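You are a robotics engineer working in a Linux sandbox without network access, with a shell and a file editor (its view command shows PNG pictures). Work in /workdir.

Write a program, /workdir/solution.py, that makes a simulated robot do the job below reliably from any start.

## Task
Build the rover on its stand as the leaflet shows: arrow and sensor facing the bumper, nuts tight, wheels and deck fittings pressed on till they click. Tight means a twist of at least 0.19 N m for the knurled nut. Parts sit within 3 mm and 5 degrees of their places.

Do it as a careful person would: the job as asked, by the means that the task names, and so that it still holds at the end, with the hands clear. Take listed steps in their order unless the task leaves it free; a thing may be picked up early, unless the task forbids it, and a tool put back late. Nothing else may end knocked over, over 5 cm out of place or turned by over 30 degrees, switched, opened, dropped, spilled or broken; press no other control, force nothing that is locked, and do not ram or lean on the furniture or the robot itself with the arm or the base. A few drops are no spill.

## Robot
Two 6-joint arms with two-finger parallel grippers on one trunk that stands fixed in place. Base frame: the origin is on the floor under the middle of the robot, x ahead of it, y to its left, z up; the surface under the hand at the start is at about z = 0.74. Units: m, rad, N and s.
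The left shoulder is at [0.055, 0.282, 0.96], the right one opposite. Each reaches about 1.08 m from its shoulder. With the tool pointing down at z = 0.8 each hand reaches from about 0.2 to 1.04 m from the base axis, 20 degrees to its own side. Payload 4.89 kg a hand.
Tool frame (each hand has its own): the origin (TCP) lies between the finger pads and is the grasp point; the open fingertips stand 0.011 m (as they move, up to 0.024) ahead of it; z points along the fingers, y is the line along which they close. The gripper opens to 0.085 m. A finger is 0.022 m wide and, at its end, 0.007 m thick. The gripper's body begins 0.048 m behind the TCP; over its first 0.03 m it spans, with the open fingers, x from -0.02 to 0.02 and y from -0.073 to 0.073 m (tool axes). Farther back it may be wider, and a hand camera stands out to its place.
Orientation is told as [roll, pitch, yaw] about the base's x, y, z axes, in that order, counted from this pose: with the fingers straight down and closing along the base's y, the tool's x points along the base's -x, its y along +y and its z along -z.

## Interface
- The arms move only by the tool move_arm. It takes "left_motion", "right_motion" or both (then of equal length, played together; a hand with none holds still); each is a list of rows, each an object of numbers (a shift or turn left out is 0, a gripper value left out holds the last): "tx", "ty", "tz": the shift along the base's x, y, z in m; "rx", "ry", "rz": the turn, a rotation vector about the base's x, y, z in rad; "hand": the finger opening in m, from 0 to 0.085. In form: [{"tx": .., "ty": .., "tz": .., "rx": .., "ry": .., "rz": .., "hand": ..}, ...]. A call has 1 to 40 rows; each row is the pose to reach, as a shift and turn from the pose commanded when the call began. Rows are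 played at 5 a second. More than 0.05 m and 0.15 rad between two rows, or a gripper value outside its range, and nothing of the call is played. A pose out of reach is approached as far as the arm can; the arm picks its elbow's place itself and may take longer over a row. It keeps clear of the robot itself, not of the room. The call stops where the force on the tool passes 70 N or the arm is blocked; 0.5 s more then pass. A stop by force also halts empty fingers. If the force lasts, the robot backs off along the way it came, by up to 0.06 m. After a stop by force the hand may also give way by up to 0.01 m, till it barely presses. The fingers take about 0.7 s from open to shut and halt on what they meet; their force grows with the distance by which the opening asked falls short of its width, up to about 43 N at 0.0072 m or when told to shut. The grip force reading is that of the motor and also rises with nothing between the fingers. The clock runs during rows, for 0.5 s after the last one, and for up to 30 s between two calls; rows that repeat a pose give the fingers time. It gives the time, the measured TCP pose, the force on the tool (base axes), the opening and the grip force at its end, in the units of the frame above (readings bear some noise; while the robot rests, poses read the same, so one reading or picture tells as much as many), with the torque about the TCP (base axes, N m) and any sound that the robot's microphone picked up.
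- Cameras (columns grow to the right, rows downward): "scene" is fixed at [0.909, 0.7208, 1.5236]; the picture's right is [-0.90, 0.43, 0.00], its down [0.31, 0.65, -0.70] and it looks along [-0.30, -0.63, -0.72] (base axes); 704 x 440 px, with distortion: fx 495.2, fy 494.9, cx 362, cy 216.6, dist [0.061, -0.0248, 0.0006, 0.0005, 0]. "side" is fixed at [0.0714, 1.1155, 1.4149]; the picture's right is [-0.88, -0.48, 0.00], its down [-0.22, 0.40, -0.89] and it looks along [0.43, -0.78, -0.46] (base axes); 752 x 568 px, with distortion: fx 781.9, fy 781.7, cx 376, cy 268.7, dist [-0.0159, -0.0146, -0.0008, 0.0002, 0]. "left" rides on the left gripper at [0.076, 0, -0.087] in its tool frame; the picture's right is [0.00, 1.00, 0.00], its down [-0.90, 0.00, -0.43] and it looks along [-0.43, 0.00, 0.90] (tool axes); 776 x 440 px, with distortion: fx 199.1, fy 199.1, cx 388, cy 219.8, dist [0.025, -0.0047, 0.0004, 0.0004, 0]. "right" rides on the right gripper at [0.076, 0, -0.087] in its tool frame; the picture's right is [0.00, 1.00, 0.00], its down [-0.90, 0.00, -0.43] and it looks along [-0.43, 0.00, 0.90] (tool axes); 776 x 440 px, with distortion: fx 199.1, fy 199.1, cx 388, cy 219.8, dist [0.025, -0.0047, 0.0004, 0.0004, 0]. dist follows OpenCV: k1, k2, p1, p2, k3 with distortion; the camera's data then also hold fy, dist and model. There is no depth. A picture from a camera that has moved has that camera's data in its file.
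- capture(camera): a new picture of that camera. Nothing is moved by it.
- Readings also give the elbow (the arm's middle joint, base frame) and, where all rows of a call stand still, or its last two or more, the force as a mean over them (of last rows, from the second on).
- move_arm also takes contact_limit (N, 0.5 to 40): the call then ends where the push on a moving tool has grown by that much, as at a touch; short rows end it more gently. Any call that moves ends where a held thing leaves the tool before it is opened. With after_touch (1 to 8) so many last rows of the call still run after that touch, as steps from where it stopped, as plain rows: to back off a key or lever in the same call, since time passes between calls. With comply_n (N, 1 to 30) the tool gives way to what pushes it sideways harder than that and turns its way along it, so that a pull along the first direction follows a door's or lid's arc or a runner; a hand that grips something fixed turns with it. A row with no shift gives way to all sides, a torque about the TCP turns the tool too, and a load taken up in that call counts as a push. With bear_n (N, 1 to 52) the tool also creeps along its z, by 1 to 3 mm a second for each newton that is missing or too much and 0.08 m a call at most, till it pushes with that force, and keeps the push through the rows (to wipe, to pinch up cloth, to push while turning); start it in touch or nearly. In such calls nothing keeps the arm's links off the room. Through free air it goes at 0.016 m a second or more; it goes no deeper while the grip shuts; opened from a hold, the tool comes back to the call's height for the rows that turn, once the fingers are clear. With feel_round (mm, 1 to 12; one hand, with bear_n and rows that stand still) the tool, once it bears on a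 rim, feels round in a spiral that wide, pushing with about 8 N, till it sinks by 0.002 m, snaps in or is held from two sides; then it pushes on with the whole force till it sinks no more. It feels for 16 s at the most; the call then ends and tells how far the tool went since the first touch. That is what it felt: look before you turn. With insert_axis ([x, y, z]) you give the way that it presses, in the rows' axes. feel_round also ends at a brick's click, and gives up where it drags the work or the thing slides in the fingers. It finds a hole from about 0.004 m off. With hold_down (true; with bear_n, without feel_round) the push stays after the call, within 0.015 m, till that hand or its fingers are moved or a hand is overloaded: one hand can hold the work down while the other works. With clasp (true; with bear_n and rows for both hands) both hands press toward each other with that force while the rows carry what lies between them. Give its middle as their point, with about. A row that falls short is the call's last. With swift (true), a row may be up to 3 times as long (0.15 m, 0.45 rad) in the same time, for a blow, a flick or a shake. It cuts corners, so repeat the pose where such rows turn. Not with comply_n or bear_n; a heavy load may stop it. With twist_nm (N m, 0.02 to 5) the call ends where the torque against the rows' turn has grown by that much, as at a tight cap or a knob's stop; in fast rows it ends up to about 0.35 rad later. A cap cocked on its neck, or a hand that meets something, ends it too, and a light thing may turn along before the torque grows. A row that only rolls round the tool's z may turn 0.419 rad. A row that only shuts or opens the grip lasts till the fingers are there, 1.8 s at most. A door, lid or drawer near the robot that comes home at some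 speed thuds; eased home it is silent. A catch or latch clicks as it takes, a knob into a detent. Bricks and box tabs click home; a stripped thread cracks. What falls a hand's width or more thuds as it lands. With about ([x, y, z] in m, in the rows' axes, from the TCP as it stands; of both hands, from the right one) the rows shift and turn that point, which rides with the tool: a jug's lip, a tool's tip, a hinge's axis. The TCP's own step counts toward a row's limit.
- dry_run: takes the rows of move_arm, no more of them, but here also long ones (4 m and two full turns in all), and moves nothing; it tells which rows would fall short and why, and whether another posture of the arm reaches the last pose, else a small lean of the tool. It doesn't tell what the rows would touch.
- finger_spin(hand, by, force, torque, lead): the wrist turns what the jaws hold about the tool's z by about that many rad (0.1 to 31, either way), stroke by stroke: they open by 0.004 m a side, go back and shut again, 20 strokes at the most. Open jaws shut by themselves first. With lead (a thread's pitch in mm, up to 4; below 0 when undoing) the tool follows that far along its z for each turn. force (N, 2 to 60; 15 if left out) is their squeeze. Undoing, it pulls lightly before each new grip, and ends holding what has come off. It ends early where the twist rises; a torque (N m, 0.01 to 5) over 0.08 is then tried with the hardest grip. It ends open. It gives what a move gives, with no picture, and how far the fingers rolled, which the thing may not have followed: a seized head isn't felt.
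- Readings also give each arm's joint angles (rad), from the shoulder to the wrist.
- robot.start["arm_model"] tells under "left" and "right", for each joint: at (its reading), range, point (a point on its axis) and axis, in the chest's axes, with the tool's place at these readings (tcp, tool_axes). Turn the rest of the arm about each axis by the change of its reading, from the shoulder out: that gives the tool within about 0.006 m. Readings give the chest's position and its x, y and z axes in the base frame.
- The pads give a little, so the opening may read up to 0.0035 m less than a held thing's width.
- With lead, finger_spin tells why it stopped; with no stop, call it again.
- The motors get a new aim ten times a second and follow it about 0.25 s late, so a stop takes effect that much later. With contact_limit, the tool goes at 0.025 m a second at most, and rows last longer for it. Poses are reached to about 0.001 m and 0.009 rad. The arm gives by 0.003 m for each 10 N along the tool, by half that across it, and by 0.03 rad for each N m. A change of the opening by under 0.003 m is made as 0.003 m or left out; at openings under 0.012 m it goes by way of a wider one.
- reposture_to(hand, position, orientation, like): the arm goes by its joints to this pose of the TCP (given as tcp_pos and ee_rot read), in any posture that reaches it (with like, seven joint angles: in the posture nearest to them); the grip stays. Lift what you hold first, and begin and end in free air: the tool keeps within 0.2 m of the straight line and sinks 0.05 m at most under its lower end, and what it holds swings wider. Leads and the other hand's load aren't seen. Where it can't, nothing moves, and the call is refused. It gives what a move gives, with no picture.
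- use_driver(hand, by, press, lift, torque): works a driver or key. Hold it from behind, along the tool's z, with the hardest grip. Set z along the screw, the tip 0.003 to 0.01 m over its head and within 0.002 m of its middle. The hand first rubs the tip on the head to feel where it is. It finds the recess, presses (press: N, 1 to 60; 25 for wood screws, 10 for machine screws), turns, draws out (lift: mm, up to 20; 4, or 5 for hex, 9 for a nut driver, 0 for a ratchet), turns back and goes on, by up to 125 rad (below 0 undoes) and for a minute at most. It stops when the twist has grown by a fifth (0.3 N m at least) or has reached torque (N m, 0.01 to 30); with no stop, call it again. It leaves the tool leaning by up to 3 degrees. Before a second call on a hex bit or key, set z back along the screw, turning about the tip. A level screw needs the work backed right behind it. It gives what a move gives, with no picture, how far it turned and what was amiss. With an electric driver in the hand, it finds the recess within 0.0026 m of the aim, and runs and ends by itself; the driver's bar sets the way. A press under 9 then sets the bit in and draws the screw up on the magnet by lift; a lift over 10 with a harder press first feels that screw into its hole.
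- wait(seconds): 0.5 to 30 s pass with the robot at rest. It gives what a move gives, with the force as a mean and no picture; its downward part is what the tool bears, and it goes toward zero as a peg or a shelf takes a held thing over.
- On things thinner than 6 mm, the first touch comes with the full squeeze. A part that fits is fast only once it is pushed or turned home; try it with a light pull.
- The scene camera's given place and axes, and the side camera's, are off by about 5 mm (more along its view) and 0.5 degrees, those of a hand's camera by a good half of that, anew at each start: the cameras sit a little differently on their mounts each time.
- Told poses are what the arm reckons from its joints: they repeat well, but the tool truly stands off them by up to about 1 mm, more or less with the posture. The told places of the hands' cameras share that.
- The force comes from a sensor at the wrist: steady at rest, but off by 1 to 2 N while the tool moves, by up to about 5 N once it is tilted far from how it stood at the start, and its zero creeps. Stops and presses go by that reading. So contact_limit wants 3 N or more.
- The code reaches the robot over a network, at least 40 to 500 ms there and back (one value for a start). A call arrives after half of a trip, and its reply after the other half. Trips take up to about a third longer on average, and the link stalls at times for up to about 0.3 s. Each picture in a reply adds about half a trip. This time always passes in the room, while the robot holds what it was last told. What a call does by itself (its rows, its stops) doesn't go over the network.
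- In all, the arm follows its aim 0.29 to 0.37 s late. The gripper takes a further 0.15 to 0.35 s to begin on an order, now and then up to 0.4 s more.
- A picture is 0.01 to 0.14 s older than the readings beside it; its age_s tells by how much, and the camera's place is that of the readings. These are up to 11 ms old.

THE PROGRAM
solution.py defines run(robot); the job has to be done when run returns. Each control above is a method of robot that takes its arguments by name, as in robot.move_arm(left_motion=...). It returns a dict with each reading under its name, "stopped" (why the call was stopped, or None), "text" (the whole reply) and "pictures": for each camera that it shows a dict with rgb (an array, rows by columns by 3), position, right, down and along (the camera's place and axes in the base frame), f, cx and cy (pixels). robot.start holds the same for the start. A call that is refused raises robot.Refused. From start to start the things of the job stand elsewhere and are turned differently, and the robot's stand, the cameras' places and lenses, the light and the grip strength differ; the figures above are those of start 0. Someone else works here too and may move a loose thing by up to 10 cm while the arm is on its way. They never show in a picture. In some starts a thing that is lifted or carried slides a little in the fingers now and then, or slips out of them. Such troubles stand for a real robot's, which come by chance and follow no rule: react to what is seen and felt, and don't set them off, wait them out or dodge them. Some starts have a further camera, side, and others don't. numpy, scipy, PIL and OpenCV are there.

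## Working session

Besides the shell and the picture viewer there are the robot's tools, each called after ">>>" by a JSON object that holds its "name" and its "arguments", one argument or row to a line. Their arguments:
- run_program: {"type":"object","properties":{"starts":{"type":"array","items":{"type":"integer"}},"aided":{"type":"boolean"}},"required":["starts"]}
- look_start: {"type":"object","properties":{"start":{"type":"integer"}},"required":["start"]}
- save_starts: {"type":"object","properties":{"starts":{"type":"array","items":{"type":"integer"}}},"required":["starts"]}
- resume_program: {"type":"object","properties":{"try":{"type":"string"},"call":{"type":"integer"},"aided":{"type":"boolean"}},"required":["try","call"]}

Start 0 reads:
t: 0.0
left_tcp_pos: [0.5966, 0.2678, 1.0155]
left_ee_rot: [0.0, 0.0, 0.0]
left_force: [0.0, 0.0, 0.0]
left_wrist_torque: [0.0, 0.0, 0.0]
left_opening: 0.0852
left_grip_force: 0.1
left_joint angles: [0.033, 0.162, 0.0, 1.724, 1.887, 1.571, 0.033]
left_elbow: [0.129, 0.411, 1.379]
right_tcp_pos: [0.5352, -0.1666, 1.0281]
right_ee_rot: [0.0, 0.0, 0.0]
right_force: [0.0, 0.0, 0.0]
right_wrist_torque: [0.0, 0.0, 0.0]
right_opening: 0.0852
right_grip_force: 0.1
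right_joint angles: [0.239, 0.108, 0.0, 1.752, 1.862, 1.571, 0.239]
right_elbow: [0.103, -0.4019, 1.3821]
chest position: [0.0001, 0.0, 0.96]
chest axes: [[1.0, 0.0, 0.0], [0.0, 1.0, 0.0], [0.0, 0.0, 1.0]]
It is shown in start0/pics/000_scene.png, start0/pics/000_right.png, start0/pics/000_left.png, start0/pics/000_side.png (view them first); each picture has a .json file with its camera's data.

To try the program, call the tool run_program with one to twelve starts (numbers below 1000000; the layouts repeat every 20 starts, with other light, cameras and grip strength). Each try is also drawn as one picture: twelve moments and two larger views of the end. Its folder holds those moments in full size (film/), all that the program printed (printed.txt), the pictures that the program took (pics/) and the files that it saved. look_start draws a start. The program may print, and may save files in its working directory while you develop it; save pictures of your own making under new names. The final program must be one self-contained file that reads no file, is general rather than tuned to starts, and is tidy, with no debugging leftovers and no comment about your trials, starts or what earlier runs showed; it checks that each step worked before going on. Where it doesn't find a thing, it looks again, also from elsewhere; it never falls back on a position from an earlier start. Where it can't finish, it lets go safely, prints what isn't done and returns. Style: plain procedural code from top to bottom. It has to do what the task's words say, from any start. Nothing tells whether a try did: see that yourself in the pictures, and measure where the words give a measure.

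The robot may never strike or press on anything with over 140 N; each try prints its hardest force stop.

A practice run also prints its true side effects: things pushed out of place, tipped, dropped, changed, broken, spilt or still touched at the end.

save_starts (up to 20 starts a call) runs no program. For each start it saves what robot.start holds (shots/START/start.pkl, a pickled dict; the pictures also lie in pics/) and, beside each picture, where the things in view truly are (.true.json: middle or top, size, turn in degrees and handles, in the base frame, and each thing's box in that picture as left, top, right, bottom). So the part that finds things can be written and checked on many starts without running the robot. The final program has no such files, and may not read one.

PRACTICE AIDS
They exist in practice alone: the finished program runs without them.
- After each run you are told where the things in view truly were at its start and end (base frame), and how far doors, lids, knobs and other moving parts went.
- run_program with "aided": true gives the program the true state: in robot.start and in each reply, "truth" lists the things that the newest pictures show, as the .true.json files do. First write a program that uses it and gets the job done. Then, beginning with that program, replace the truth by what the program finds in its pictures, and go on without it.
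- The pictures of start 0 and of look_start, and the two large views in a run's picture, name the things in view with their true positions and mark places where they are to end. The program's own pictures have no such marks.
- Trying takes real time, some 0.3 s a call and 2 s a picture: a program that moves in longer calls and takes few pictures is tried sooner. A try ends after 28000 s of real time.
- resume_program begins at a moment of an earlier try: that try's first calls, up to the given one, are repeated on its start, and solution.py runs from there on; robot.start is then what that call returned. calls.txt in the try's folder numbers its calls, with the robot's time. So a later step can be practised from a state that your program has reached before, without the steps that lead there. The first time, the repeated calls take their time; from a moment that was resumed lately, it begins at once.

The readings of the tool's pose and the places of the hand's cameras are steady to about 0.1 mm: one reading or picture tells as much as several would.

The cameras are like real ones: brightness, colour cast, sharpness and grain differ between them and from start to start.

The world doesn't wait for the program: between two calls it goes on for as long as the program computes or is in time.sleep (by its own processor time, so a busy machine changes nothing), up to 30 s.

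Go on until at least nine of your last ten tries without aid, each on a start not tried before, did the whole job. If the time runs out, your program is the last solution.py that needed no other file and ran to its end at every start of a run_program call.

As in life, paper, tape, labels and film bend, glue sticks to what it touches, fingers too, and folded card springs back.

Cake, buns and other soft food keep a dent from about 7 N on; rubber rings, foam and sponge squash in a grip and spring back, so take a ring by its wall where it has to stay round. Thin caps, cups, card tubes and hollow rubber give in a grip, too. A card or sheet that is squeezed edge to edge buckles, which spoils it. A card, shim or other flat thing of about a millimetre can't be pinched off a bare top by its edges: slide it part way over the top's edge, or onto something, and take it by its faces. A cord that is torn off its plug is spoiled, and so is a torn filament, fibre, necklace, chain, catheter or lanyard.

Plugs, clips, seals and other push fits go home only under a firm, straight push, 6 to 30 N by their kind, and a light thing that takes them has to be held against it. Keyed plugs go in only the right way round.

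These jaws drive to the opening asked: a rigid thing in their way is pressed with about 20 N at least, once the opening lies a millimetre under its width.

```bash
cd /workdir; ls -laR . | head -60; cat start0/pics/*.json | head -150; nproc; python3 -c "import cv2,scipy,numpy; print(cv2.__version__, scipy.__version__, numpy.__version__)"; pip list 2>/dev/null
```

```text
.:
total 16
drwxr-xr-x  4 agent agent 4096 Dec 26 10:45 .
drwxr-xr-x 22 root  root  4096 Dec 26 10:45 ..
drwxr-xr-x  2 agent agent 4096 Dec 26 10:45 pics
drwxr-xr-x  3 agent agent 4096 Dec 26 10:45 start0

./pics:
total 8
drwxr-xr-x 2 agent agent 4096 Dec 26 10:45 .
drwxr-xr-x 4 agent agent 4096 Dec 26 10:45 ..

./start0:
total 12
drwxr-xr-x 3 agent agent 4096 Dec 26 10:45 .
drwxr-xr-x 4 agent agent 4096 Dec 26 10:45 ..
drwxr-xr-x 2 agent agent 4096 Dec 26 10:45 pics

./start0/pics:
total 2120
drwxr-xr-x 2 agent agent   4096 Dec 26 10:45 .
drwxr-xr-x 3 agent agent   4096 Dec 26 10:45 ..
-rw-r--r-- 1 agent agent    270 Jan  1  1970 000_left.json
-rw-r--r-- 1 agent agent 532211 Jan  1  1970 000_left.png
-rw-r--r-- 1 agent agent    273 Jan  1  1970 000_right.json
-rw-r--r-- 1 agent agent 523261 Jan  1  1970 000_right.png
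-rw-r--r-- 1 agent agent    272 Jan  1  1970 000_scene.json
-rw-r--r-- 1 agent agent 508006 Jan  1  1970 000_scene.png
-rw-r--r-- 1 agent agent    279 Jan  1  1970 000_side.json
-rw-r--r-- 1 agent agent 574431 Jan  1  1970 000_side.png
{"position": [0.5211, 0.268, 1.1022], "right": [0.0006, 1.0, -0.0], "down": [0.9028, -0.0005, 0.4303], "along": [0.4303, -0.0003, -0.9028], "f": 199.1, "cx": 388.0, "cy": 219.8, "fy": 199.1, "dist": [0.025, -0.0047, 0.0004, 0.0004, 0], "model": "radial", "age_s": 0.049}{"position": [0.4588, -0.1658, 1.1136], "right": [0.0004, 1.0, 0.0007], "down": [0.9027, -0.0006, 0.4303], "along": [0.4303, 0.0004, -0.9027], "f": 199.1, "cx": 388.0, "cy": 219.8, "fy": 199.1, "dist": [0.025, -0.0047, 0.0004, 0.0004, 0], "model": "radial", "age_s": 0.028}{"position": [0.909, 0.7208, 1.5236], "right": [-0.9014, 0.433, 0.0], "down": [0.3109, 0.647, -0.6962], "along": [-0.3015, -0.6275, -0.7178], "f": 495.2, "cx": 362.0, "cy": 216.6, "fy": 494.9, "dist": [0.061, -0.0248, 0.0006, 0.0005, 0], "model": "radial", "age_s": 0.051}{"position": [0.0714, 1.1155, 1.4149], "right": [-0.8752, -0.4838, 0.0], "down": [-0.2202, 0.3984, -0.8904], "along": [0.4308, -0.7792, -0.4552], "f": 781.9, "cx": 376.0, "cy": 268.7, "fy": 781.7, "dist": [-0.0159, -0.0146, -0.0008, 0.0002, 0], "model": "radial", "age_s": 0.044}2
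4.12.0 1.16.1 2.3.5
```

View /workdir/start0/pics/000_scene.png

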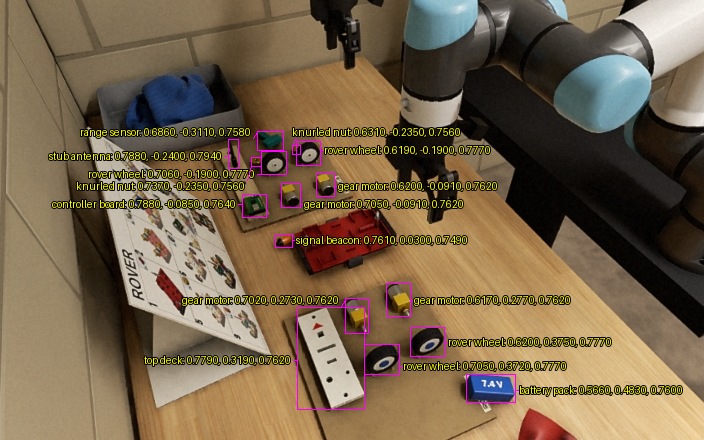

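View /workdir/start0/pics/000_side.png

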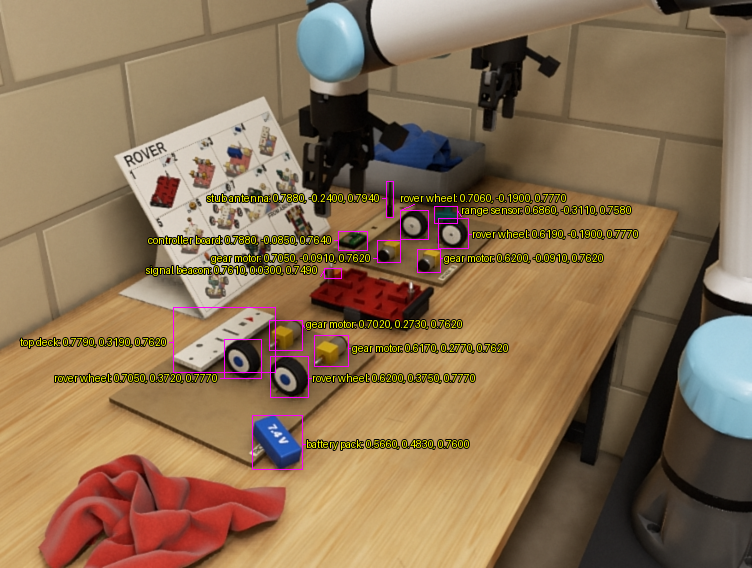

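View /workdir/start0/pics/000_left.png

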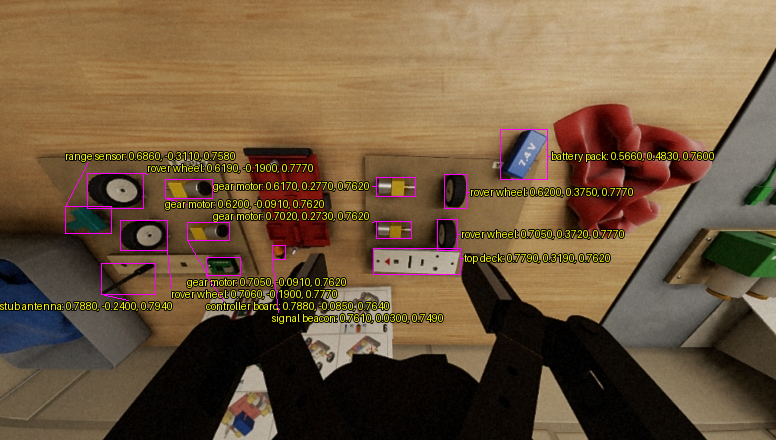

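View /workdir/start0/pics/000_right.png

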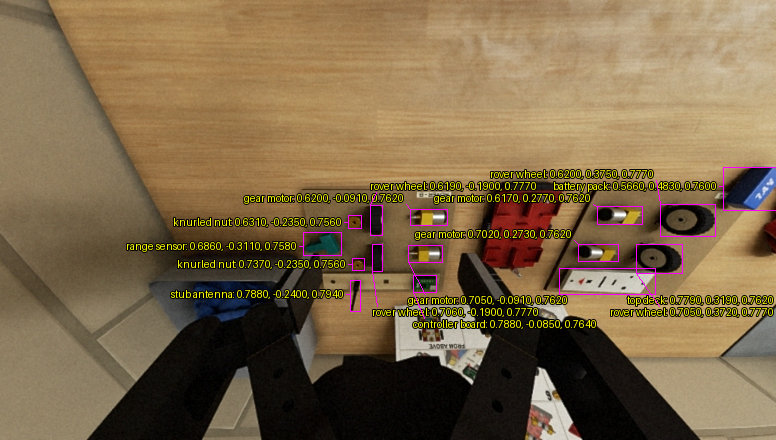

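>>> {"name": "save_starts", "arguments": {
  "starts": [0,1,2,3,4,5,6,7,8,9,10,11,12,13,14,15,16,17,18,19]
}}

```text
shots/0: start.pkl, pics/000_scene.true.json, pics/000_right.true.json, pics/000_left.true.json, pics/000_side.true.json
shots/1: start.pkl, pics/000_scene.true.json, pics/000_right.true.json, pics/000_left.true.json, pics/000_side.true.json
shots/2: start.pkl, pics/000_scene.true.json, pics/000_right.true.json, pics/000_left.true.json, pics/000_side.true.json
shots/3: start.pkl, pics/000_scene.true.json, pics/000_right.true.json, pics/000_left.true.json, pics/000_side.true.json
shots/4: start.pkl, pics/000_scene.true.json, pics/000_right.true.json, pics/000_left.true.json, pics/000_side.true.json
shots/5: start.pkl, pics/000_scene.true.json, pics/000_right.true.json, pics/000_left.true.json, pics/000_side.true.json
shots/6: start.pkl, pics/000_scene.true.json, pics/000_right.true.json, pics/000_left.true.json, pics/000_side.true.json
shots/7: start.pkl, pics/000_scene.true.json, pics/000_right.true.json, pics/000_left.true.json, pics/000_side.true.json
shots/8: start.pkl, pics/000_scene.true.json, pics/000_right.true.json, pics/000_left.true.json, pics/000_side.true.json
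shots/9: start.pkl, pics/000_scene.true.json, pics/000_right.true.json, pics/000_left.true.json, pics/000_side.true.json
shots/10: start.pkl, pics/000_scene.true.json, pics/000_right.true.json, pics/000_left.true.json, pics/000_side.true.json
shots/11: start.pkl, pics/000_scene.true.json, pics/000_right.true.json, pics/000_left.true.json, pics/000_side.true.json
shots/12: start.pkl, pics/000_scene.true.json, pics/000_right.true.json, pics/000_left.true.json, pics/000_side.true.json
shots/13: start.pkl, pics/000_scene.true.json, pics/000_right.true.json, pics/000_left.true.json, pics/000_side.true.json
shots/14: start.pkl, pics/000_scene.true.json, pics/000_right.true.json, pics/000_left.true.json, pics/000_side.true.json
shots/15: start.pkl, pics/000_scene.true.json, pics/000_right.true.json, pics/000_left.true.json, pics/000_side.true.json
shots/16: start.pkl, pics/000_scene.true.json, pics/000_right.true.json, pics/000_left.true.json, pics/000_side.true.json
shots/17: start.pkl, pics/000_scene.true.json, pics/000_right.true.json, pics/000_left.true.json, pics/000_side.true.json
shots/18: start.pkl, pics/000_scene.true.json, pics/000_right.true.json, pics/000_left.true.json, pics/000_side.true.json
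shots/19: start.pkl, pics/000_scene.true.json, pics/000_right.true.json, pics/000_left.true.json, pics/000_side.true.json
```

```bash
cd /workdir; ls shots/0 shots/0/pics; python3 -c "
import json,pickle
d=json.load(open('shots/0/pics/000_scene.true.json'))
print(type(d))
for x in (d if isinstance(d,list) else d.items()): print(x)
s=pickle.load(open('shots/0/start.pkl','rb'))
for k,v in s.items():
    if k!='pictures': print(k,str(v)[:1500])
print({k:list(v.keys()) for k,v in s['pictures'].items()})
"
```

```text
shots/0:
pics
start.pkl

shots/0/pics:
000_left.json
000_left.png
000_left.true.json
000_right.json
000_right.png
000_right.true.json
000_scene.json
000_scene.png
000_scene.true.json
000_side.json
000_side.png
000_side.true.json
<class 'dict'>
('time_s', 0.0)
('things', [{'name': 'gear motor', 'centre': [0.617, 0.277, 0.762], 'size': [0.026, 0.026, 0.068], 'yaw': -93.0, 'tilt': 90, 'foot_top_z': [0.749, 0.775], 'box': [386, 283, 410, 316]}, {'name': 'gear motor', 'centre': [0.702, 0.273, 0.762], 'size': [0.026, 0.026, 0.068], 'yaw': -93.0, 'tilt': 90, 'foot_top_z': [0.749, 0.775], 'box': [345, 298, 368, 333]}, {'name': 'gear motor', 'centre': [0.62, -0.091, 0.762], 'size': [0.026, 0.026, 0.068], 'yaw': -90.0, 'tilt': 90, 'foot_top_z': [0.749, 0.775], 'box': [316, 173, 334, 196]}, {'name': 'gear motor', 'centre': [0.705, -0.091, 0.762], 'size': [0.026, 0.026, 0.068], 'yaw': -90.0, 'tilt': 90, 'foot_top_z': [0.749, 0.775], 'box': [281, 183, 300, 207]}, {'name': 'battery pack', 'centre': [0.566, 0.483, 0.76], 'size': [0.07, 0.032, 0.025], 'yaw': 156.0, 'tilt': 11, 'foot_top_z': [0.74, 0.78], 'box': [466, 374, 515, 402]}, {'name': 'top deck', 'centre': [0.779, 0.319, 0.762], 'size': [0.056, 0.176, 0.008], 'yaw': -2.0, 'tilt': 0, 'foot_top_z': [0.758, 0.766], 'box':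 [297, 307, 364, 409]}, {'name': 'rover wheel', 'centre': [0.62, 0.375, 0.777], 'size': [0.056, 0.056, 0.02], 'yaw': 177.0, 'tilt': 90, 'foot_top_z': [0.748, 0.806], 'box': [410, 327, 444, 356]}, {'name': 'rover wheel', 'centre': [0.705, 0.372, 0.777], 'size': [0.056, 0.056, 0.02], 'yaw': 177.0, 'tilt': 90, 'foot_top_z': [0.748, 0.806], 'box': [364, 344, 399, 374]}, {'name': 'rover wheel', 'centre': [0.619, -0.19, 0.777], 'size': [0.056, 0.056, 0.02], 'yaw': 0.0, 'tilt': 90, 'foot_top_z': [0.748, 0.806], 'box': [296, 141, 320, 165]}, {'name': 'rover wheel', 'centre': [0.706, -0.19, 0.777], 'size': [0.056, 0.056, 0.02], 'yaw': 180.0, 'tilt': 90, 'foot_top_z': [0.748, 0.806], 'box': [261, 151, 286, 174]}, {'name': 'knurled nut', 'centre': [0.737, -0.235, 0.756], 'size': [0.025, 0.025, 0.015], 'yaw': -178.0, 'tilt': 0, 'foot_top_z': [0.749, 0.764], 'box': [251, 157, 261, 166]}, {'name': 'knurled nut', 'centre': [0.631, -0.235, 0.756], 'size': [0.025, 0.025, 0.015], 'yaw': 103.0, 'tilt': 0, 'foot_top_z': [0.749, 0.764], 'box': [292, 145, 300, 154]}, {'name': 'controller board', 'centre': [0.788, -0.085, 0.764], 'size': [0.05, 0.038, 0.026], 'yaw': -90.0, 'tilt': 0, 'foot_top_z': [0.751, 0.777], 'box': [242, 194, 266, 217]}, {'name': 'range sensor', 'centre': [0.686, -0.311, 0.758], 'size': [0.046, 0.023, 0.073], 'yaw': -162.0, 'tilt': 83, 'foot_top_z': [0.742, 0.774], 'box': [257, 131, 283, 150]}, {'name': 'stub antenna', 'centre': [0.788, -0.24, 0.794], 'size': [0.013, 0.013, 0.087], 'yaw': -90.0, 'tilt': 0, 'foot_top_z': [0.751, 0.838], 'box': [228, 139, 238, 168]}, {'name': 'signal beacon', 'centre': [0.761, 0.03, 0.749], 'size': [0.019, 0.019, 0.035], 'yaw': -99.0, 'tilt': 92, 'foot_top_z': [0.739, 0.76], 'box': [275, 234, 292, 247]}])
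stopped None
text t: 0.0
left_tcp_pos: [0.5966, 0.2678, 1.0155]
left_ee_rot: [0.0, 0.0, 0.0]
left_force: [0.0, 0.0, 0.0]
left_wrist_torque: [0.0, 0.0, 0.0]
left_opening: 0.0852
left_grip_force: 0.1
left_joint angles: [0.033, 0.162, 0.0, 1.724, 1.887, 1.571, 0.033]
left_elbow: [0.129, 0.411, 1.379]
right_tcp_pos: [0.5352, -0.1666, 1.0281]
right_ee_rot: [0.0, 0.0, 0.0]
right_force: [0.0, 0.0, 0.0]
right_wrist_torque: [0.0, 0.0, 0.0]
right_opening: 0.0852
right_grip_force: 0.1
right_joint angles: [0.239, 0.108, 0.0, 1.752, 1.862, 1.571, 0.239]
right_elbow: [0.103, -0.4019, 1.3821]
chest position: [0.0001, 0.0, 0.96]
chest axes: [[1.0, 0.0, 0.0], [0.0, 1.0, 0.0], [0.0, 0.0, 1.0]]
t 0.0
left_tcp_pos [0.5966, 0.2678, 1.0155]
left_ee_rot [0.0, 0.0, 0.0]
left_force [0.0, 0.0, 0.0]
left_wrist_torque [0.0, 0.0, 0.0]
left_opening 0.0852
left_grip_force 0.1
left_joint angles [0.033, 0.162, 0.0, 1.724, 1.887, 1.571, 0.033]
left_elbow [0.129, 0.411, 1.379]
right_tcp_pos [0.5352, -0.1666, 1.0281]
right_ee_rot [0.0, 0.0, 0.0]
right_force [0.0, 0.0, 0.0]
right_wrist_torque [0.0, 0.0, 0.0]
right_opening 0.0852
right_grip_force 0.1
right_joint angles [0.239, 0.108, 0.0, 1.752, 1.862, 1.571, 0.239]
right_elbow [0.103, -0.4019, 1.3821]
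chest position [0.0001, 0.0, 0.96]
chest axes [[1.0, 0.0, 0.0], [0.0, 1.0, 0.0], [0.0, 0.0, 1.0]]
arm_model {'left': {'at': [0.03368, 0.16284, 0.0, 1.72421, 1.8874, 1.57062, 0.03403], 'range': [[-2.96706, 2.96706], [-1.65806, 1.95477], [0.0, 0.0], [0.03491, 2.86234], [-1.15192, 4.76475], [-2.96706, 2.96706], [-3.05433, 3.05433]], 'point': [[0.06, 0.42, 0.0], [0.0554, 0.2821, 0.0], [0.0554, 0.2821, 0.0], [0.1286, 0.4107, 0.4194], [0.501, 0.3982, 0.2975], [0.4967, 0.2712, 0.2975], [0.5967, 0.2678, 0.1975]], 'axis': [[0.0, 0.0, -1.0], [0.0336, 0.9994, 0.0], [0.0, 0.0, 0.0], [0.0336, 0.9994, 0.0], [-0.0336, -0.9994, 0.0], [0.9994, -0.0336, 0.0003], [-0.0003, 0.0002, 1.0]], 'slides': [False, False, False, False, False, False, False], 'tcp': [0.5967, 0.2678, 0.0555], 'tool_axes': [[-1.0, -0.0003, -0.0003], [-0.0003, 1.0, -0.0002], [0.0003, -0.0002, -1.0]]}, 'right': {'at': [0.23876, 0.10891, 0.0, 1.75283, 1.86227, 1.5708, 0.23824], 'range': [[-2.96706, 2.96706], [-1.65806, 1.95477], [0.0, 0.0], [0.03491, 2.86234], [-1.15192, 4.76475], [-2.96706, 2.96706], [-3.05433, 3.05433]], 'point': [[0.06, -0.42, 0.0], [0.0274, -0.2859, 0.0], [0.0274, -0.2859, 0.0], [0.1032, -0.4023, 0.4225], [0.4681, -0.3134, 0.31], [0.438, -0.19, 0.31], [0.5352, -0.1664, 0.2101]], 'axis': [[0.0, 0.0, 1.0], [-0.2366, 0.9716, 0.0], [0.0, 0.0, 0.0], [-0.2366, 0.9716, 0.0], [0.2366, -0.9716, 0.0], [-0.9716, -0.2366, -0.0005], [0.0005, 0.0001, -1.0]], 'slides': [False, False, False, False, False, False, False], 'tcp': [0.5353, -0.1664, 0.068], 'tool_axes': [[-1.0, -0.0006, -0.0005], [-0.0006, 1.0, 0.0001], [0.0005, 0.00
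{'scene': ['position', 'right', 'down', 'along', 'f', 'cx', 'cy', 'fy', 'dist', 'model', 'age_s', 'rgb'], 'right': ['position', 'right', 'down', 'along', 'f', 'cx', 'cy', 'fy', 'dist', 'model', 'age_s', 'rgb'], 'left': ['position', 'right', 'down', 'along', 'f', 'cx', 'cy', 'fy', 'dist', 'model', 'age_s', 'rgb'], 'side': ['position', 'right', 'down', 'along', 'f', 'cx', 'cy', 'fy', 'dist', 'model', 'age_s', 'rgb']}
```

```bash
cd /workdir; mkdir -p tools tmp; cat > tools/truth.py <<'E'
import json,glob,sys
def things(s):
    out=[]
    for f in sorted(glob.glob(f'/workdir/shots/{s}/pics/*.true.json')):
        for t in json.load(open(f))['things']:
            if not any(o['name']==t['name'] and o['centre']==t['centre'] for o in out): out.append(t)
    return out
if __name__=='__main__':
    for s in sys.argv[1:]:
        print('==',s)
        for t in sorted(things(s),key=lambda t:t['name']):
            print(t['name'],t['centre'],t['yaw'],t['tilt'],{k:v for k,v in t.items() if k not in('name','centre','yaw','tilt','box','size','foot_top_z')} or '')
E
python3 tools/truth.py 1 2; python3 -c "
import cv2,numpy as np
for g in range(3):
    ims=[cv2.imread(f'shots/{s}/pics/000_scene.png') for s in range(g*6+1,g*6+7)]
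    print([i.shape for i in ims])
    ims=[cv2.resize(i,(704,440)) for i in ims]
    cv2.imwrite(f'tmp/sc{g}.png',np.vstack([np.hstack(ims[i*2:i*2+2]) for i in range(3)]))
"
```

```text
== 1
battery pack [0.699, 0.347, 0.761] -97.0 0 
controller board [0.738, -0.185, 0.764] -90.0 0 
gear motor [0.536, 0.162, 0.762] -95.0 90 
gear motor [0.62, 0.154, 0.762] -95.0 90 
gear motor [0.57, -0.191, 0.762] -90.0 90 
gear motor [0.655, -0.191, 0.762] -90.0 90 
knurled nut [0.524, -0.38, 0.756] 114.0 0 
knurled nut [0.518, -0.126, 0.749] 43.0 15 
range sensor [0.65, -0.339, 0.758] 180.0 83 
rover wheel [0.544, 0.26, 0.777] 175.0 90 
rover wheel [0.628, 0.253, 0.777] 175.0 90 
rover wheel [0.569, -0.29, 0.777] 0.0 90 
rover wheel [0.656, -0.29, 0.777] 180.0 90 
signal beacon [0.508, -0.449, 0.749] -112.0 92 
stub antenna [0.738, -0.34, 0.794] -90.0 0 
top deck [0.699, 0.196, 0.762] -5.0 0 
== 2
battery pack [0.642, 0.482, 0.761] 21.0 0 
controller board [0.851, 0.026, 0.757] 76.0 22 
gear motor [0.675, 0.29, 0.762] -88.0 90 
gear motor [0.76, 0.295, 0.762] -88.0 90 
gear motor [0.67, -0.041, 0.762] -89.0 90 
gear motor [0.755, -0.041, 0.762] -89.0 90 
knurled nut [0.623, -0.2, 0.756] -34.0 0 
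knurled nut [0.653, -0.272, 0.756] -8.0 0 
range sensor [0.901, -0.118, 0.753] -22.0 80 
rover wheel [0.668, 0.388, 0.777] -177.0 90 
rover wheel [0.753, 0.393, 0.777] -177.0 90 
rover wheel [0.669, -0.14, 0.777] 0.0 90 
rover wheel [0.756, -0.14, 0.777] 180.0 90 
signal beacon [0.793, -0.221, 0.758] 161.0 92 
stub antenna [0.838, -0.19, 0.794] -90.0 0 
top deck [0.832, 0.348, 0.762] 3.0 0 
[(440, 704, 3), (440, 704, 3), (440, 704, 3), (440, 704, 3), (440, 704, 3), (440, 704, 3)]
[(440, 704, 3), (440, 704, 3), (440, 704, 3), (440, 704, 3), (440, 704, 3), (440, 704, 3)]
[(440, 704, 3), (440, 704, 3), (440, 704, 3), (440, 704, 3), (440, 704, 3), (440, 704, 3)]
```

View /workdir/tmp/sc0.png

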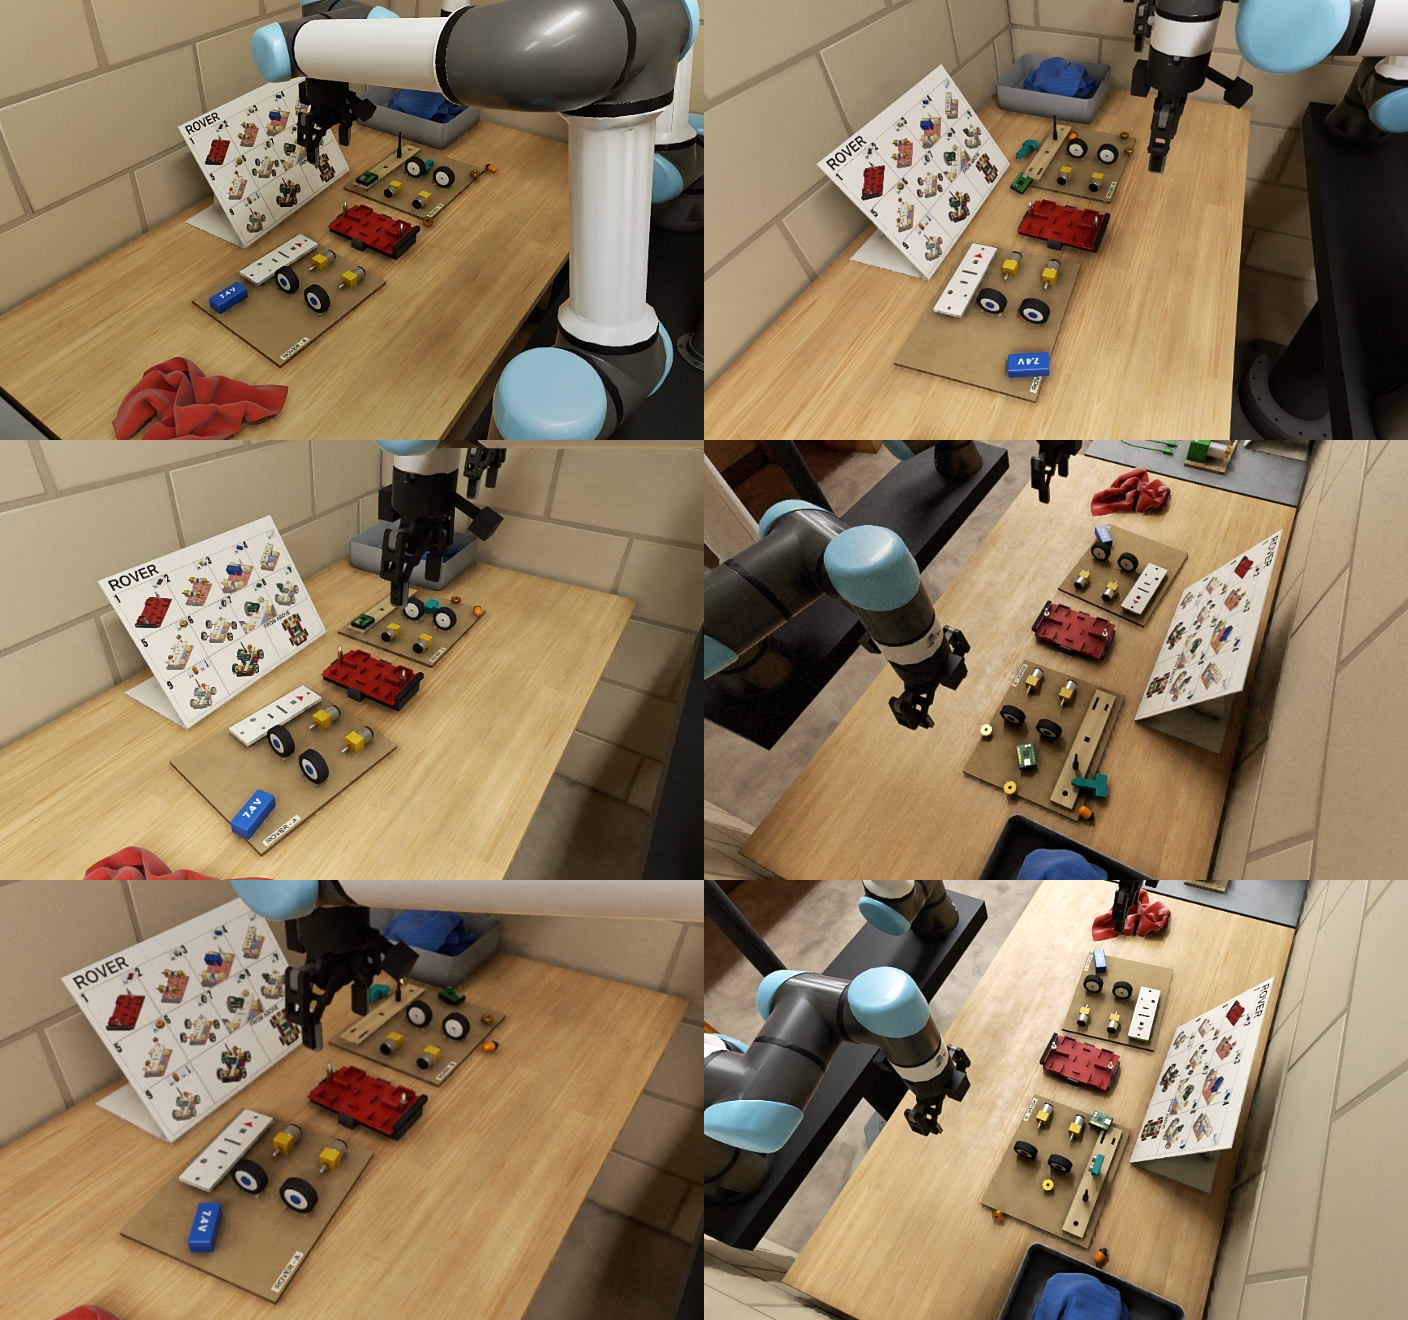

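```bash
cd /workdir; python3 -c "
import sys; sys.path.insert(0,'tools')
from truth import things
import pickle
for n in ['battery pack','controller board','range sensor','stub antenna','signal beacon','knurled nut','top deck']:
    print(n)
    print('; '.join(f'{s}:'+' '.join('(%d,%d,%d|%d,%d)'%(t['centre'][0]*1000,t['centre'][1]*1000,t['centre'][2]*1000,t['yaw'],t['tilt']) for t in things(s) if t['name']==n) for s in range(20)))
print(set(t['name'] for s in range(20) for t in things(s)))
for s in range(20):
    st=pickle.load(open(f'shots/{s}/start.pkl','rb'))
    print(s,st['left_tcp_pos'],st['right_tcp_pos'],st['chest position'],{k:(v['rgb'].shape[:2],round(v['f'])) for k,v in st['pictures'].items()})
"
```

```text
battery pack
0:(566,483,760|156,11); 1:(699,347,761|-97,0); 2:(642,482,761|21,0); 3:(656,428,761|-82,0); 4:(592,336,761|-49,0); 5:(725,398,761|124,0); 6:(572,490,761|117,0); 7:(610,361,761|-156,0); 8:(524,479,761|128,0); 9:(856,289,761|17,0); 10:(589,384,761|156,0); 11:(729,412,761|-121,0); 12:(645,372,761|171,0); 13:(701,436,761|-45,0); 14:(567,446,761|-19,0); 15:(665,464,761|-173,0); 16:(793,385,761|-60,0); 17:(621,304,761|-110,0); 18:(784,324,761|-49,0); 19:(731,353,761|-141,0)
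controller board
0:(788,-85,764|-90,0); 1:(738,-185,764|-90,0); 2:(851,26,757|76,22); 3:(838,-135,764|-90,0); 4:(684,-352,762|126,0); 5:(745,-367,762|-15,0); 6:(756,1,763|175,5); 7:(788,-135,764|-90,0); 8:(714,-47,764|143,7); 9:(872,-175,758|138,18); 10:(734,-122,764|-88,0); 11:(838,-135,764|-90,0); 12:(788,-135,764|-90,0); 13:(946,-255,757|-20,21); 14:(788,-35,764|-90,0); 15:(861,-19,756|91,20); 16:(838,-135,764|-90,0); 17:(734,-121,758|102,29); 18:(888,-185,764|-90,0); 19:(855,-127,757|-20,21)
range sensor
0:(686,-311,758|-162,83); 1:(650,-339,758|180,83); 2:(901,-118,753|-22,80); 3:(714,-300,758|91,83); 4:(827,-354,760|109,107); 5:(901,-283,752|-12,80); 6:(786,-123,787|-90,0); 7:(552,-201,753|148,79); 8:(774,-208,761|69,108); 9:(886,-323,787|-90,0); 10:(735,-210,787|-88,0); 11:(606,-374,750|21,82); 12:(821,-284,762|56,103); 13:(671,-253,758|-159,89); 14:(704,-280,755|31,95); 15:(602,-67,755|100,72); 16:(607,-109,755|78,72); 17:(773,-420,758|-44,86); 18:(853,-355,763|-156,94); 19:(836,-273,787|-90,0)
stub antenna
0:(788,-240,794|-90,0); 1:(738,-340,794|-90,0); 2:(838,-190,794|-90,0); 3:(838,-290,794|-90,0); 4:(789,-331,794|-89,0); 5:(838,-290,794|-90,0); 6:(788,-190,794|-90,0); 7:(788,-290,794|-90,0); 8:(738,-240,794|-90,0); 9:(888,-390,794|-90,0); 10:(740,-277,794|-88,0); 11:(838,-290,794|-90,0); 12:(788,-290,794|-90,0); 13:(888,-240,794|-90,0); 14:(788,-190,794|-90,0); 15:(838,-240,794|-90,0); 16:(838,-290,794|-90,0); 17:(738,-340,794|-90,0); 18:(888,-340,794|-90,0); 19:(838,-340,794|-90,0)
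signal beacon
0:(761,30,749|-99,92); 1:(508,-449,749|-112,92); 2:(793,-221,758|161,92); 3:(631,-353,758|138,92); 4:(845,-405,753|22,64); 5:(595,-251,749|152,92); 6:(861,-286,749|-17,92); 7:(613,-281,758|136,92); 8:(640,-228,758|55,92); 9:(847,-408,758|49,92); 10:(635,-273,758|107,92); 11:(913,-258,749|-164,92); 12:(654,-378,758|92,92); 13:(911,-351,749|-67,92); 14:(643,-188,758|165,92); 15:(923,-251,749|-165,92); 16:(792,-141,758|79,92); 17:(772,-242,758|-8,92); 18:(671,-422,758|86,90); 19:(773,-330,758|158,92)
knurled nut
0:(737,-235,756|-178,0) (631,-235,756|103,0); 1:(524,-380,756|114,0) (518,-126,749|43,15); 2:(623,-200,756|-34,0) (653,-272,756|-8,0); 3:(702,-376,756|-2,0) (772,-300,756|167,0); 4:(577,-335,756|59,0) (684,-424,756|173,0); 5:(640,-329,756|79,0) (888,-382,751|-178,50); 6:(698,-193,756|118,0) (621,-294,751|48,54); 7:(600,-394,749|-8,15) (722,-293,756|55,0); 8:(788,-325,751|-168,52) (698,-344,751|-155,53); 9:(669,-494,749|-174,16) (874,-482,756|-66,0); 10:(789,-180,749|67,14) (701,-357,756|14,0); 11:(681,-305,756|96,0) (786,-362,756|130,0); 12:(845,-368,752|85,90) (677,-311,756|-91,0); 13:(713,-322,756|-76,0) (784,-240,756|-145,0); 14:(579,-294,750|-112,50) (657,-297,752|1,90); 15:(700,-255,756|-103,0) (623,-267,756|75,0); 16:(713,-307,756|-106,0) (791,-294,756|11,0); 17:(521,-344,756|-74,0) (622,-394,756|146,0); 18:(691,-346,756|-36,0) (789,-343,756|144,0); 19:(612,-160,749|-157,16) (624,-413,756|-51,0)
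top deck
0:(779,319,762|-2,0); 1:(699,196,762|-5,0); 2:(832,348,762|3,0); 3:(781,238,762|-10,0); 4:(766,193,762|-6,0); 5:(811,266,762|9,0); 6:(754,355,762|6,0); 7:(781,268,762|3,0); 8:(730,320,762|0,0); 9:(871,154,762|1,0); 10:(701,269,762|3,0); 11:(789,244,762|-4,0); 12:(728,258,762|-4,0); 13:(863,317,762|3,0); 14:(763,333,762|-4,0); 15:(798,296,762|2,0); 16:(813,241,762|-7,0); 17:(685,179,762|-6,0); 18:(859,204,762|-4,0); 19:(822,189,762|-5,0)
{'controller board', 'signal beacon', 'stub antenna', 'rover wheel', 'knurled nut', 'battery pack', 'gear motor', 'top deck', 'range sensor'}
0 [0.5966, 0.2678, 1.0155] [0.5352, -0.1666, 1.0281] [0.0001, 0.0, 0.96] {'scene': ((440, 704), 495), 'right': ((440, 776), 199), 'left': ((440, 776), 199), 'side': ((568, 752), 782)}
1 [0.5916, 0.1483, 1.0418] [0.6519, -0.4363, 1.0041] [-0.0001, -0.0001, 0.9601] {'scene': ((440, 704), 590), 'right': ((440, 776), 199), 'left': ((440, 776), 199), 'side': ((568, 752), 782)}
2 [0.5003, 0.2539, 1.0863] [0.6285, -0.2538, 1.0418] [0.0001, 0.0001, 0.96] {'scene': ((440, 704), 432), 'right': ((440, 776), 199), 'left': ((440, 776), 199), 'side': ((568, 752), 782)}
3 [0.5209, 0.2067, 1.0904] [0.6211, -0.2388, 1.0966] [-0.0002, -0.0001, 0.9599] {'scene': ((440, 704), 497), 'right': ((440, 776), 199), 'left': ((440, 776), 199), 'side': ((568, 752), 782)}
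4 [0.5518, 0.0979, 1.0834] [0.5941, -0.3994, 1.0558] [0.0, -0.0001, 0.96] {'scene': ((440, 704), 427), 'right': ((440, 776), 199), 'left': ((440, 776), 199), 'side': ((568, 752), 720)}
5 [0.5981, 0.2425, 1.0605] [0.6316, -0.2973, 1.0332] [-0.0003, 0.0, 0.96] {'scene': ((440, 704), 590), 'right': ((440, 776), 199), 'left': ((440, 776), 199), 'side': ((568, 752), 782)}
6 [0.6654, 0.3375, 1.08] [0.5253, -0.1961, 1.052] [0.0001, -0.0001, 0.96] {'scene': ((440, 704), 424), 'right': ((440, 776), 199), 'left': ((440, 776), 199), 'side': ((568, 752), 782)}
7 [0.5921, 0.2517, 1.0664] [0.5817, -0.2445, 1.0589] [0.0001, -0.0001, 0.96] {'scene': ((440, 704), 446), 'right': ((440, 776), 199), 'left': ((440, 776), 199), 'side': ((568, 752), 695)}
8 [0.5161, 0.2174, 1.0593] [0.6496, -0.1795, 1.0692] [0.0001, 0.0001, 0.96] {'scene': ((440, 704), 462), 'right': ((440, 776), 199), 'left': ((440, 776), 199), 'side': ((568, 752), 782)}
9 [0.6464, 0.2121, 1.0027] [0.5991, -0.3726, 1.0076] [-0.0002, -0.0001, 0.9599] {'scene': ((440, 704), 449), 'right': ((440, 776), 199), 'left': ((440, 776), 199), 'side': ((568, 752), 782)}
10 [0.5231, 0.2011, 1.0954] [0.6757, -0.2908, 1.0235] [-0.0001, -0.0, 0.9601] {'scene': ((440, 704), 452), 'right': ((440, 776), 199), 'left': ((440, 776), 199), 'side': ((568, 752), 782)}
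11 [0.6615, 0.2938, 1.0065] [0.6536, -0.2789, 1.0643] [-0.0, 0.0002, 0.9601] {'scene': ((440, 704), 590), 'right': ((440, 776), 199), 'left': ((440, 776), 199), 'side': ((568, 752), 782)}
12 [0.5455, 0.1301, 1.0785] [0.5689, -0.2644, 1.1024] [0.0001, -0.0001, 0.9601] {'scene': ((440, 704), 590), 'right': ((440, 776), 199), 'left': ((440, 776), 199), 'side': ((568, 752), 782)}
13 [0.5221, 0.2044, 1.1019] [0.6894, -0.3206, 1.0648] [0.0, -0.0, 0.9599] {'scene': ((440, 704), 446), 'right': ((440, 776), 199), 'left': ((440, 776), 199), 'side': ((568, 752), 782)}
14 [0.7128, 0.3705, 1.0078] [0.7157, -0.2858, 1.0022] [-0.0001, 0.0, 0.9601] {'scene': ((440, 704), 477), 'right': ((440, 776), 199), 'left': ((440, 776), 199), 'side': ((568, 752), 688)}
15 [0.5966, 0.2713, 1.0522] [0.5331, -0.1728, 1.1024] [0.0001, 0.0, 0.9602] {'scene': ((440, 704), 473), 'right': ((440, 776), 199), 'left': ((440, 776), 199), 'side': ((568, 752), 765)}
16 [0.5942, 0.2659, 1.0654] [0.5797, -0.2535, 1.0294] [0.0001, -0.0, 0.96] {'scene': ((440, 704), 433), 'right': ((440, 776), 199), 'left': ((440, 776), 199), 'side': ((568, 752), 730)}
17 [0.6103, 0.1444, 1.0554] [0.6786, -0.3529, 1.0095] [0.0, -0.0002, 0.9602] {'scene': ((440, 704), 590), 'right': ((440, 776), 199), 'left': ((440, 776), 199), 'side': ((568, 752), 782)}
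18 [0.6594, 0.1428, 1.0242] [0.6035, -0.2869, 1.0324] [0.0002, 0.0001, 0.96] {'scene': ((440, 704), 590), 'right': ((440, 776), 199), 'left': ((440, 776), 199), 'side': ((568, 752), 749)}
19 [0.5468, 0.1223, 1.0875] [0.6622, -0.3283, 1.0224] [-0.0001, -0.0001, 0.96] {'scene': ((440, 704), 590), 'right': ((440, 776), 199), 'left': ((440, 776), 199), 'side': ((568, 752), 782)}
```

>>> {"name": "look_start", "arguments": {
  "start": 4
}}

```text
t: 0.0
left_tcp_pos: [0.5518, 0.0979, 1.0834]
left_ee_rot: [0.0, 0.0, 0.0]
left_force: [0.0, 0.0, 0.0]
left_wrist_torque: [0.0, 0.0, 0.0]
left_opening: 0.0852
left_grip_force: 0.1
left_joint angles: [0.351, 0.199, 0.0, 1.504, 1.703, 1.571, 0.349]
left_elbow: [0.136, 0.3851, 1.3769]
right_tcp_pos: [0.5941, -0.3994, 1.0558]
right_ee_rot: [0.0, 0.0, 0.0]
right_force: [0.0, 0.0, 0.0]
right_wrist_torque: [0.0, 0.0, 0.0]
right_opening: 0.0852
right_grip_force: 0.1
right_joint angles: [-0.215, 0.082, 0.0, 1.709, 1.791, 1.571, -0.215]
right_elbow: [0.0958, -0.4209, 1.384]
chest position: [0.0, -0.0001, 0.96]
chest axes: [[1.0, 0.0, 0.0], [0.0, 1.0, 0.0], [0.0, 0.0, 1.0]]
pictures: runs/002_start4/pics/000_scene.png, runs/002_start4/pics/000_right.png, runs/002_start4/pics/000_left.png, runs/002_start4/pics/000_side.png
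```

View /workdir/runs/002_start4/pics/000_scene.png

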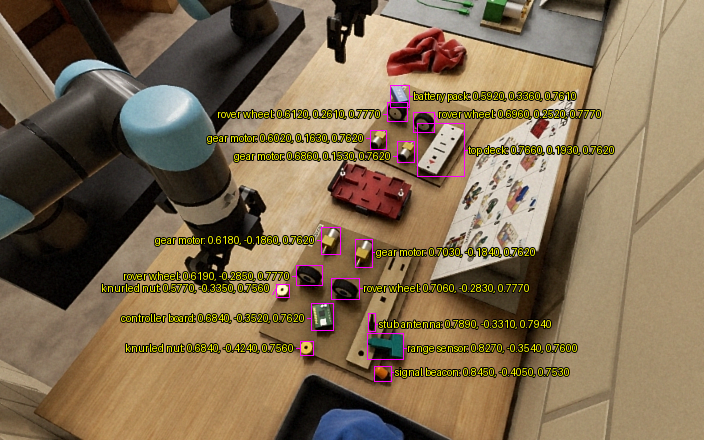

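```bash
cd /workdir; cat > tools/geo.py <<'E'
import numpy as np, cv2, json, pickle
from scipy.spatial.transform import Rotation as Rot
def loadcam(png):
    c=json.load(open(png[:-4]+'.json')); c['rgb']=cv2.imread(png)[:,:,::-1].copy(); return c
def Kd(c): return np.array([[c['f'],0,c['cx']],[0,c.get('fy',c['f']),c['cy']],[0,0,1.]]),np.array(c.get('dist',[0]*5),float)
def axes(c): return np.array([c['right'],c['down'],c['along']],float)
def proj(c,P):
    P=np.asarray(P,float); q=(P.reshape(-1,3)-c['position'])@axes(c).T
    K,d=Kd(c); x=q[:,0]/q[:,2]; y=q[:,1]/q[:,2]; r2=x*x+y*y
    k=1+d[0]*r2+d[1]*r2**2+d[4]*r2**3
    u=x*k+2*d[2]*x*y+d[3]*(r2+2*x*x); v=y*k+d[2]*(r2+2*y*y)+2*d[3]*x*y
    return np.stack([K[0,0]*u+K[0,2],K[1,1]*v+K[1,2]],1).reshape(P.shape[:-1]+(2,))
def ray(c,uv):
    K,d=Kd(c); p=cv2.undistortPoints(np.array(uv,float).reshape(-1,1,2),K,d).reshape(-1,2)
    r=np.c_[p,np.ones(len(p))]@axes(c); return r/np.linalg.norm(r,axis=1,keepdims=True)
def onz(c,uv,z):
    r=ray(c,uv); p=np.array(c['position']); return p+r*((z-p[2])/r[:,2:3])
def tri(obs):
    A=np.zeros((3,3));b=np.zeros(3)
    for c,uv in obs:
        r=ray(c,uv)[0]; M=np.eye(3)-np.outer(r,r); A+=M; b+=M@np.array(c['position'])
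    return np.linalg.solve(A,b)
def ortho(c,o,u,v,w,h,res):
    a,b=np.meshgrid(np.arange(int(w/res))*res-w/2,np.arange(int(h/res))*res-h/2)
    P=np.array(o)+a[...,None]*np.array(u)+b[...,None]*np.array(v)
    m=proj(c,P).astype(np.float32)
    return cv2.remap(c['rgb'],m[...,0],m[...,1],cv2.INTER_CUBIC)
E
python3 -c "
import sys; sys.path.insert(0,'tools')
from geo import *
a=loadcam('shots/0/pics/000_scene.png'); b=loadcam('shots/0/pics/000_side.png')
print(tri([(a,(130,305)),(b,(115,154))]), tri([(a,(269,353)),(b,(203,318))]), tri([(a,(83,135)),(b,(264,97))]))
print(onz(a,[(269,353),(340,245)],0.74),onz(a,[(340,245)],0.77))
"
cat > solution.py <<'E'
import numpy as np, time, pickle
from scipy.spatial.transform import Rotation as Rot
R0=np.diag([-1.,1,-1])
def rot(e): return Rot.from_euler('xyz',e).as_matrix()@R0
def run(robot):
    st={'r':robot.start}
    def go(h,p,R,hand=None):
        while True:
            p0=np.array(st['r'][h+'_tcp_pos']); Ra=rot(st['r'][h+'_ee_rot'])
            d=np.array(p)-p0; w=Rot.from_matrix(R@Ra.T).as_rotvec()
            n=int(max(np.linalg.norm(d)/0.045,np.linalg.norm(w)/0.14))+1
            rows=[dict(zip(['tx','ty','tz','rx','ry','rz'],map(float,np.r_[d,w]*(i+1)/n))) for i in range(n)]
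            if hand is not None: rows[0]['hand']=hand
            t=time.time()
            st['r']=robot.move_arm(**{h+'_motion':rows})
            print(n,'rows',round(time.time()-t,2),'s',st['r']['t'],st['r']['stopped'],np.round(np.array(st['r'][h+'_tcp_pos'])-p,4),list(st['r']['pictures']))
            return
    def view(h,c,e):
        R=rot(e); go(h,np.array(c)-R@[0.076,0,-0.087],R)
        t=time.time(); r=robot.capture(camera=h); print('cap',time.time()-t, r['t'] if 't' in r else r.keys())
    go('right',[0.5,-0.35,1.05],R0)
    print(st['r']['text'])
    view('left',[0.74,0.13,1.0],[0,-0.7,0])
    for y in (0.22,0.13,0.04):
        view('left',[0.80,y,0.97],[0,-0.75,0])
    go('left',[0.6,0.1,1.0],R0)
    view('left',[0.66,0.09,0.96],[0,0,0])
    view('left',[0.62,0.09,0.92],[0,0,0])
    view('left',[0.70,0.09,0.92],[0,0,0])
    view('left',[0.66,0.32,0.94],[0,0,0])
    view('left',[0.76,0.32,0.92],[0,0,0])
    go('left',[0.6,0.3,1.0],R0)
    view('right',[0.66,-0.14,0.94],[0,0,0])
    view('right',[0.68,-0.27,0.96],[0,0,0])
    view('right',[0.76,-0.06,0.92],[0,0,0])
E
```

```text
[1.0116605  0.27958323 1.01000559] [0.86867043 0.26886034 0.74747067] [ 1.03621157 -0.14671781  0.99490261]
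[[0.86746053 0.26257761 0.74      ]
 [0.65705255 0.0903738  0.74      ]] [[0.66669831 0.11450956 0.77      ]]
```

```bash
cd /workdir; python3 - <<'E'
s=open('solution.py').read()
a=s.index("    view('left',[0.74,0.13,1.0]"); b=s.index("    go('left',[0.6,0.1,1.0],R0)")
s=s[:a]+'''    view('left',[0.70,0.09,1.0],[0,-1.0,0])
    n=np.array([-0.88,0,0.47]); up=np.array([0.47,0,0.88])
    for k,v in enumerate((0.22,0.13,0.05)):
        for y in (0.21,0.11,0.01,-0.09)[::1 if k%2==0 else -1]:
            view('left',np.array([0.868+0.04*(0.27-y),y,0.745])+up*v+n*0.145,[0,-1.08,0])
    view('left',[0.70,0.0,1.0],[0,-1.0,0])
'''+s[b:]
s=s.replace("[0.5,-0.35,1.05]","[0.5,-0.45,1.05]")
open('solution.py','w').write(s)
E
```

```text
(no output)
```

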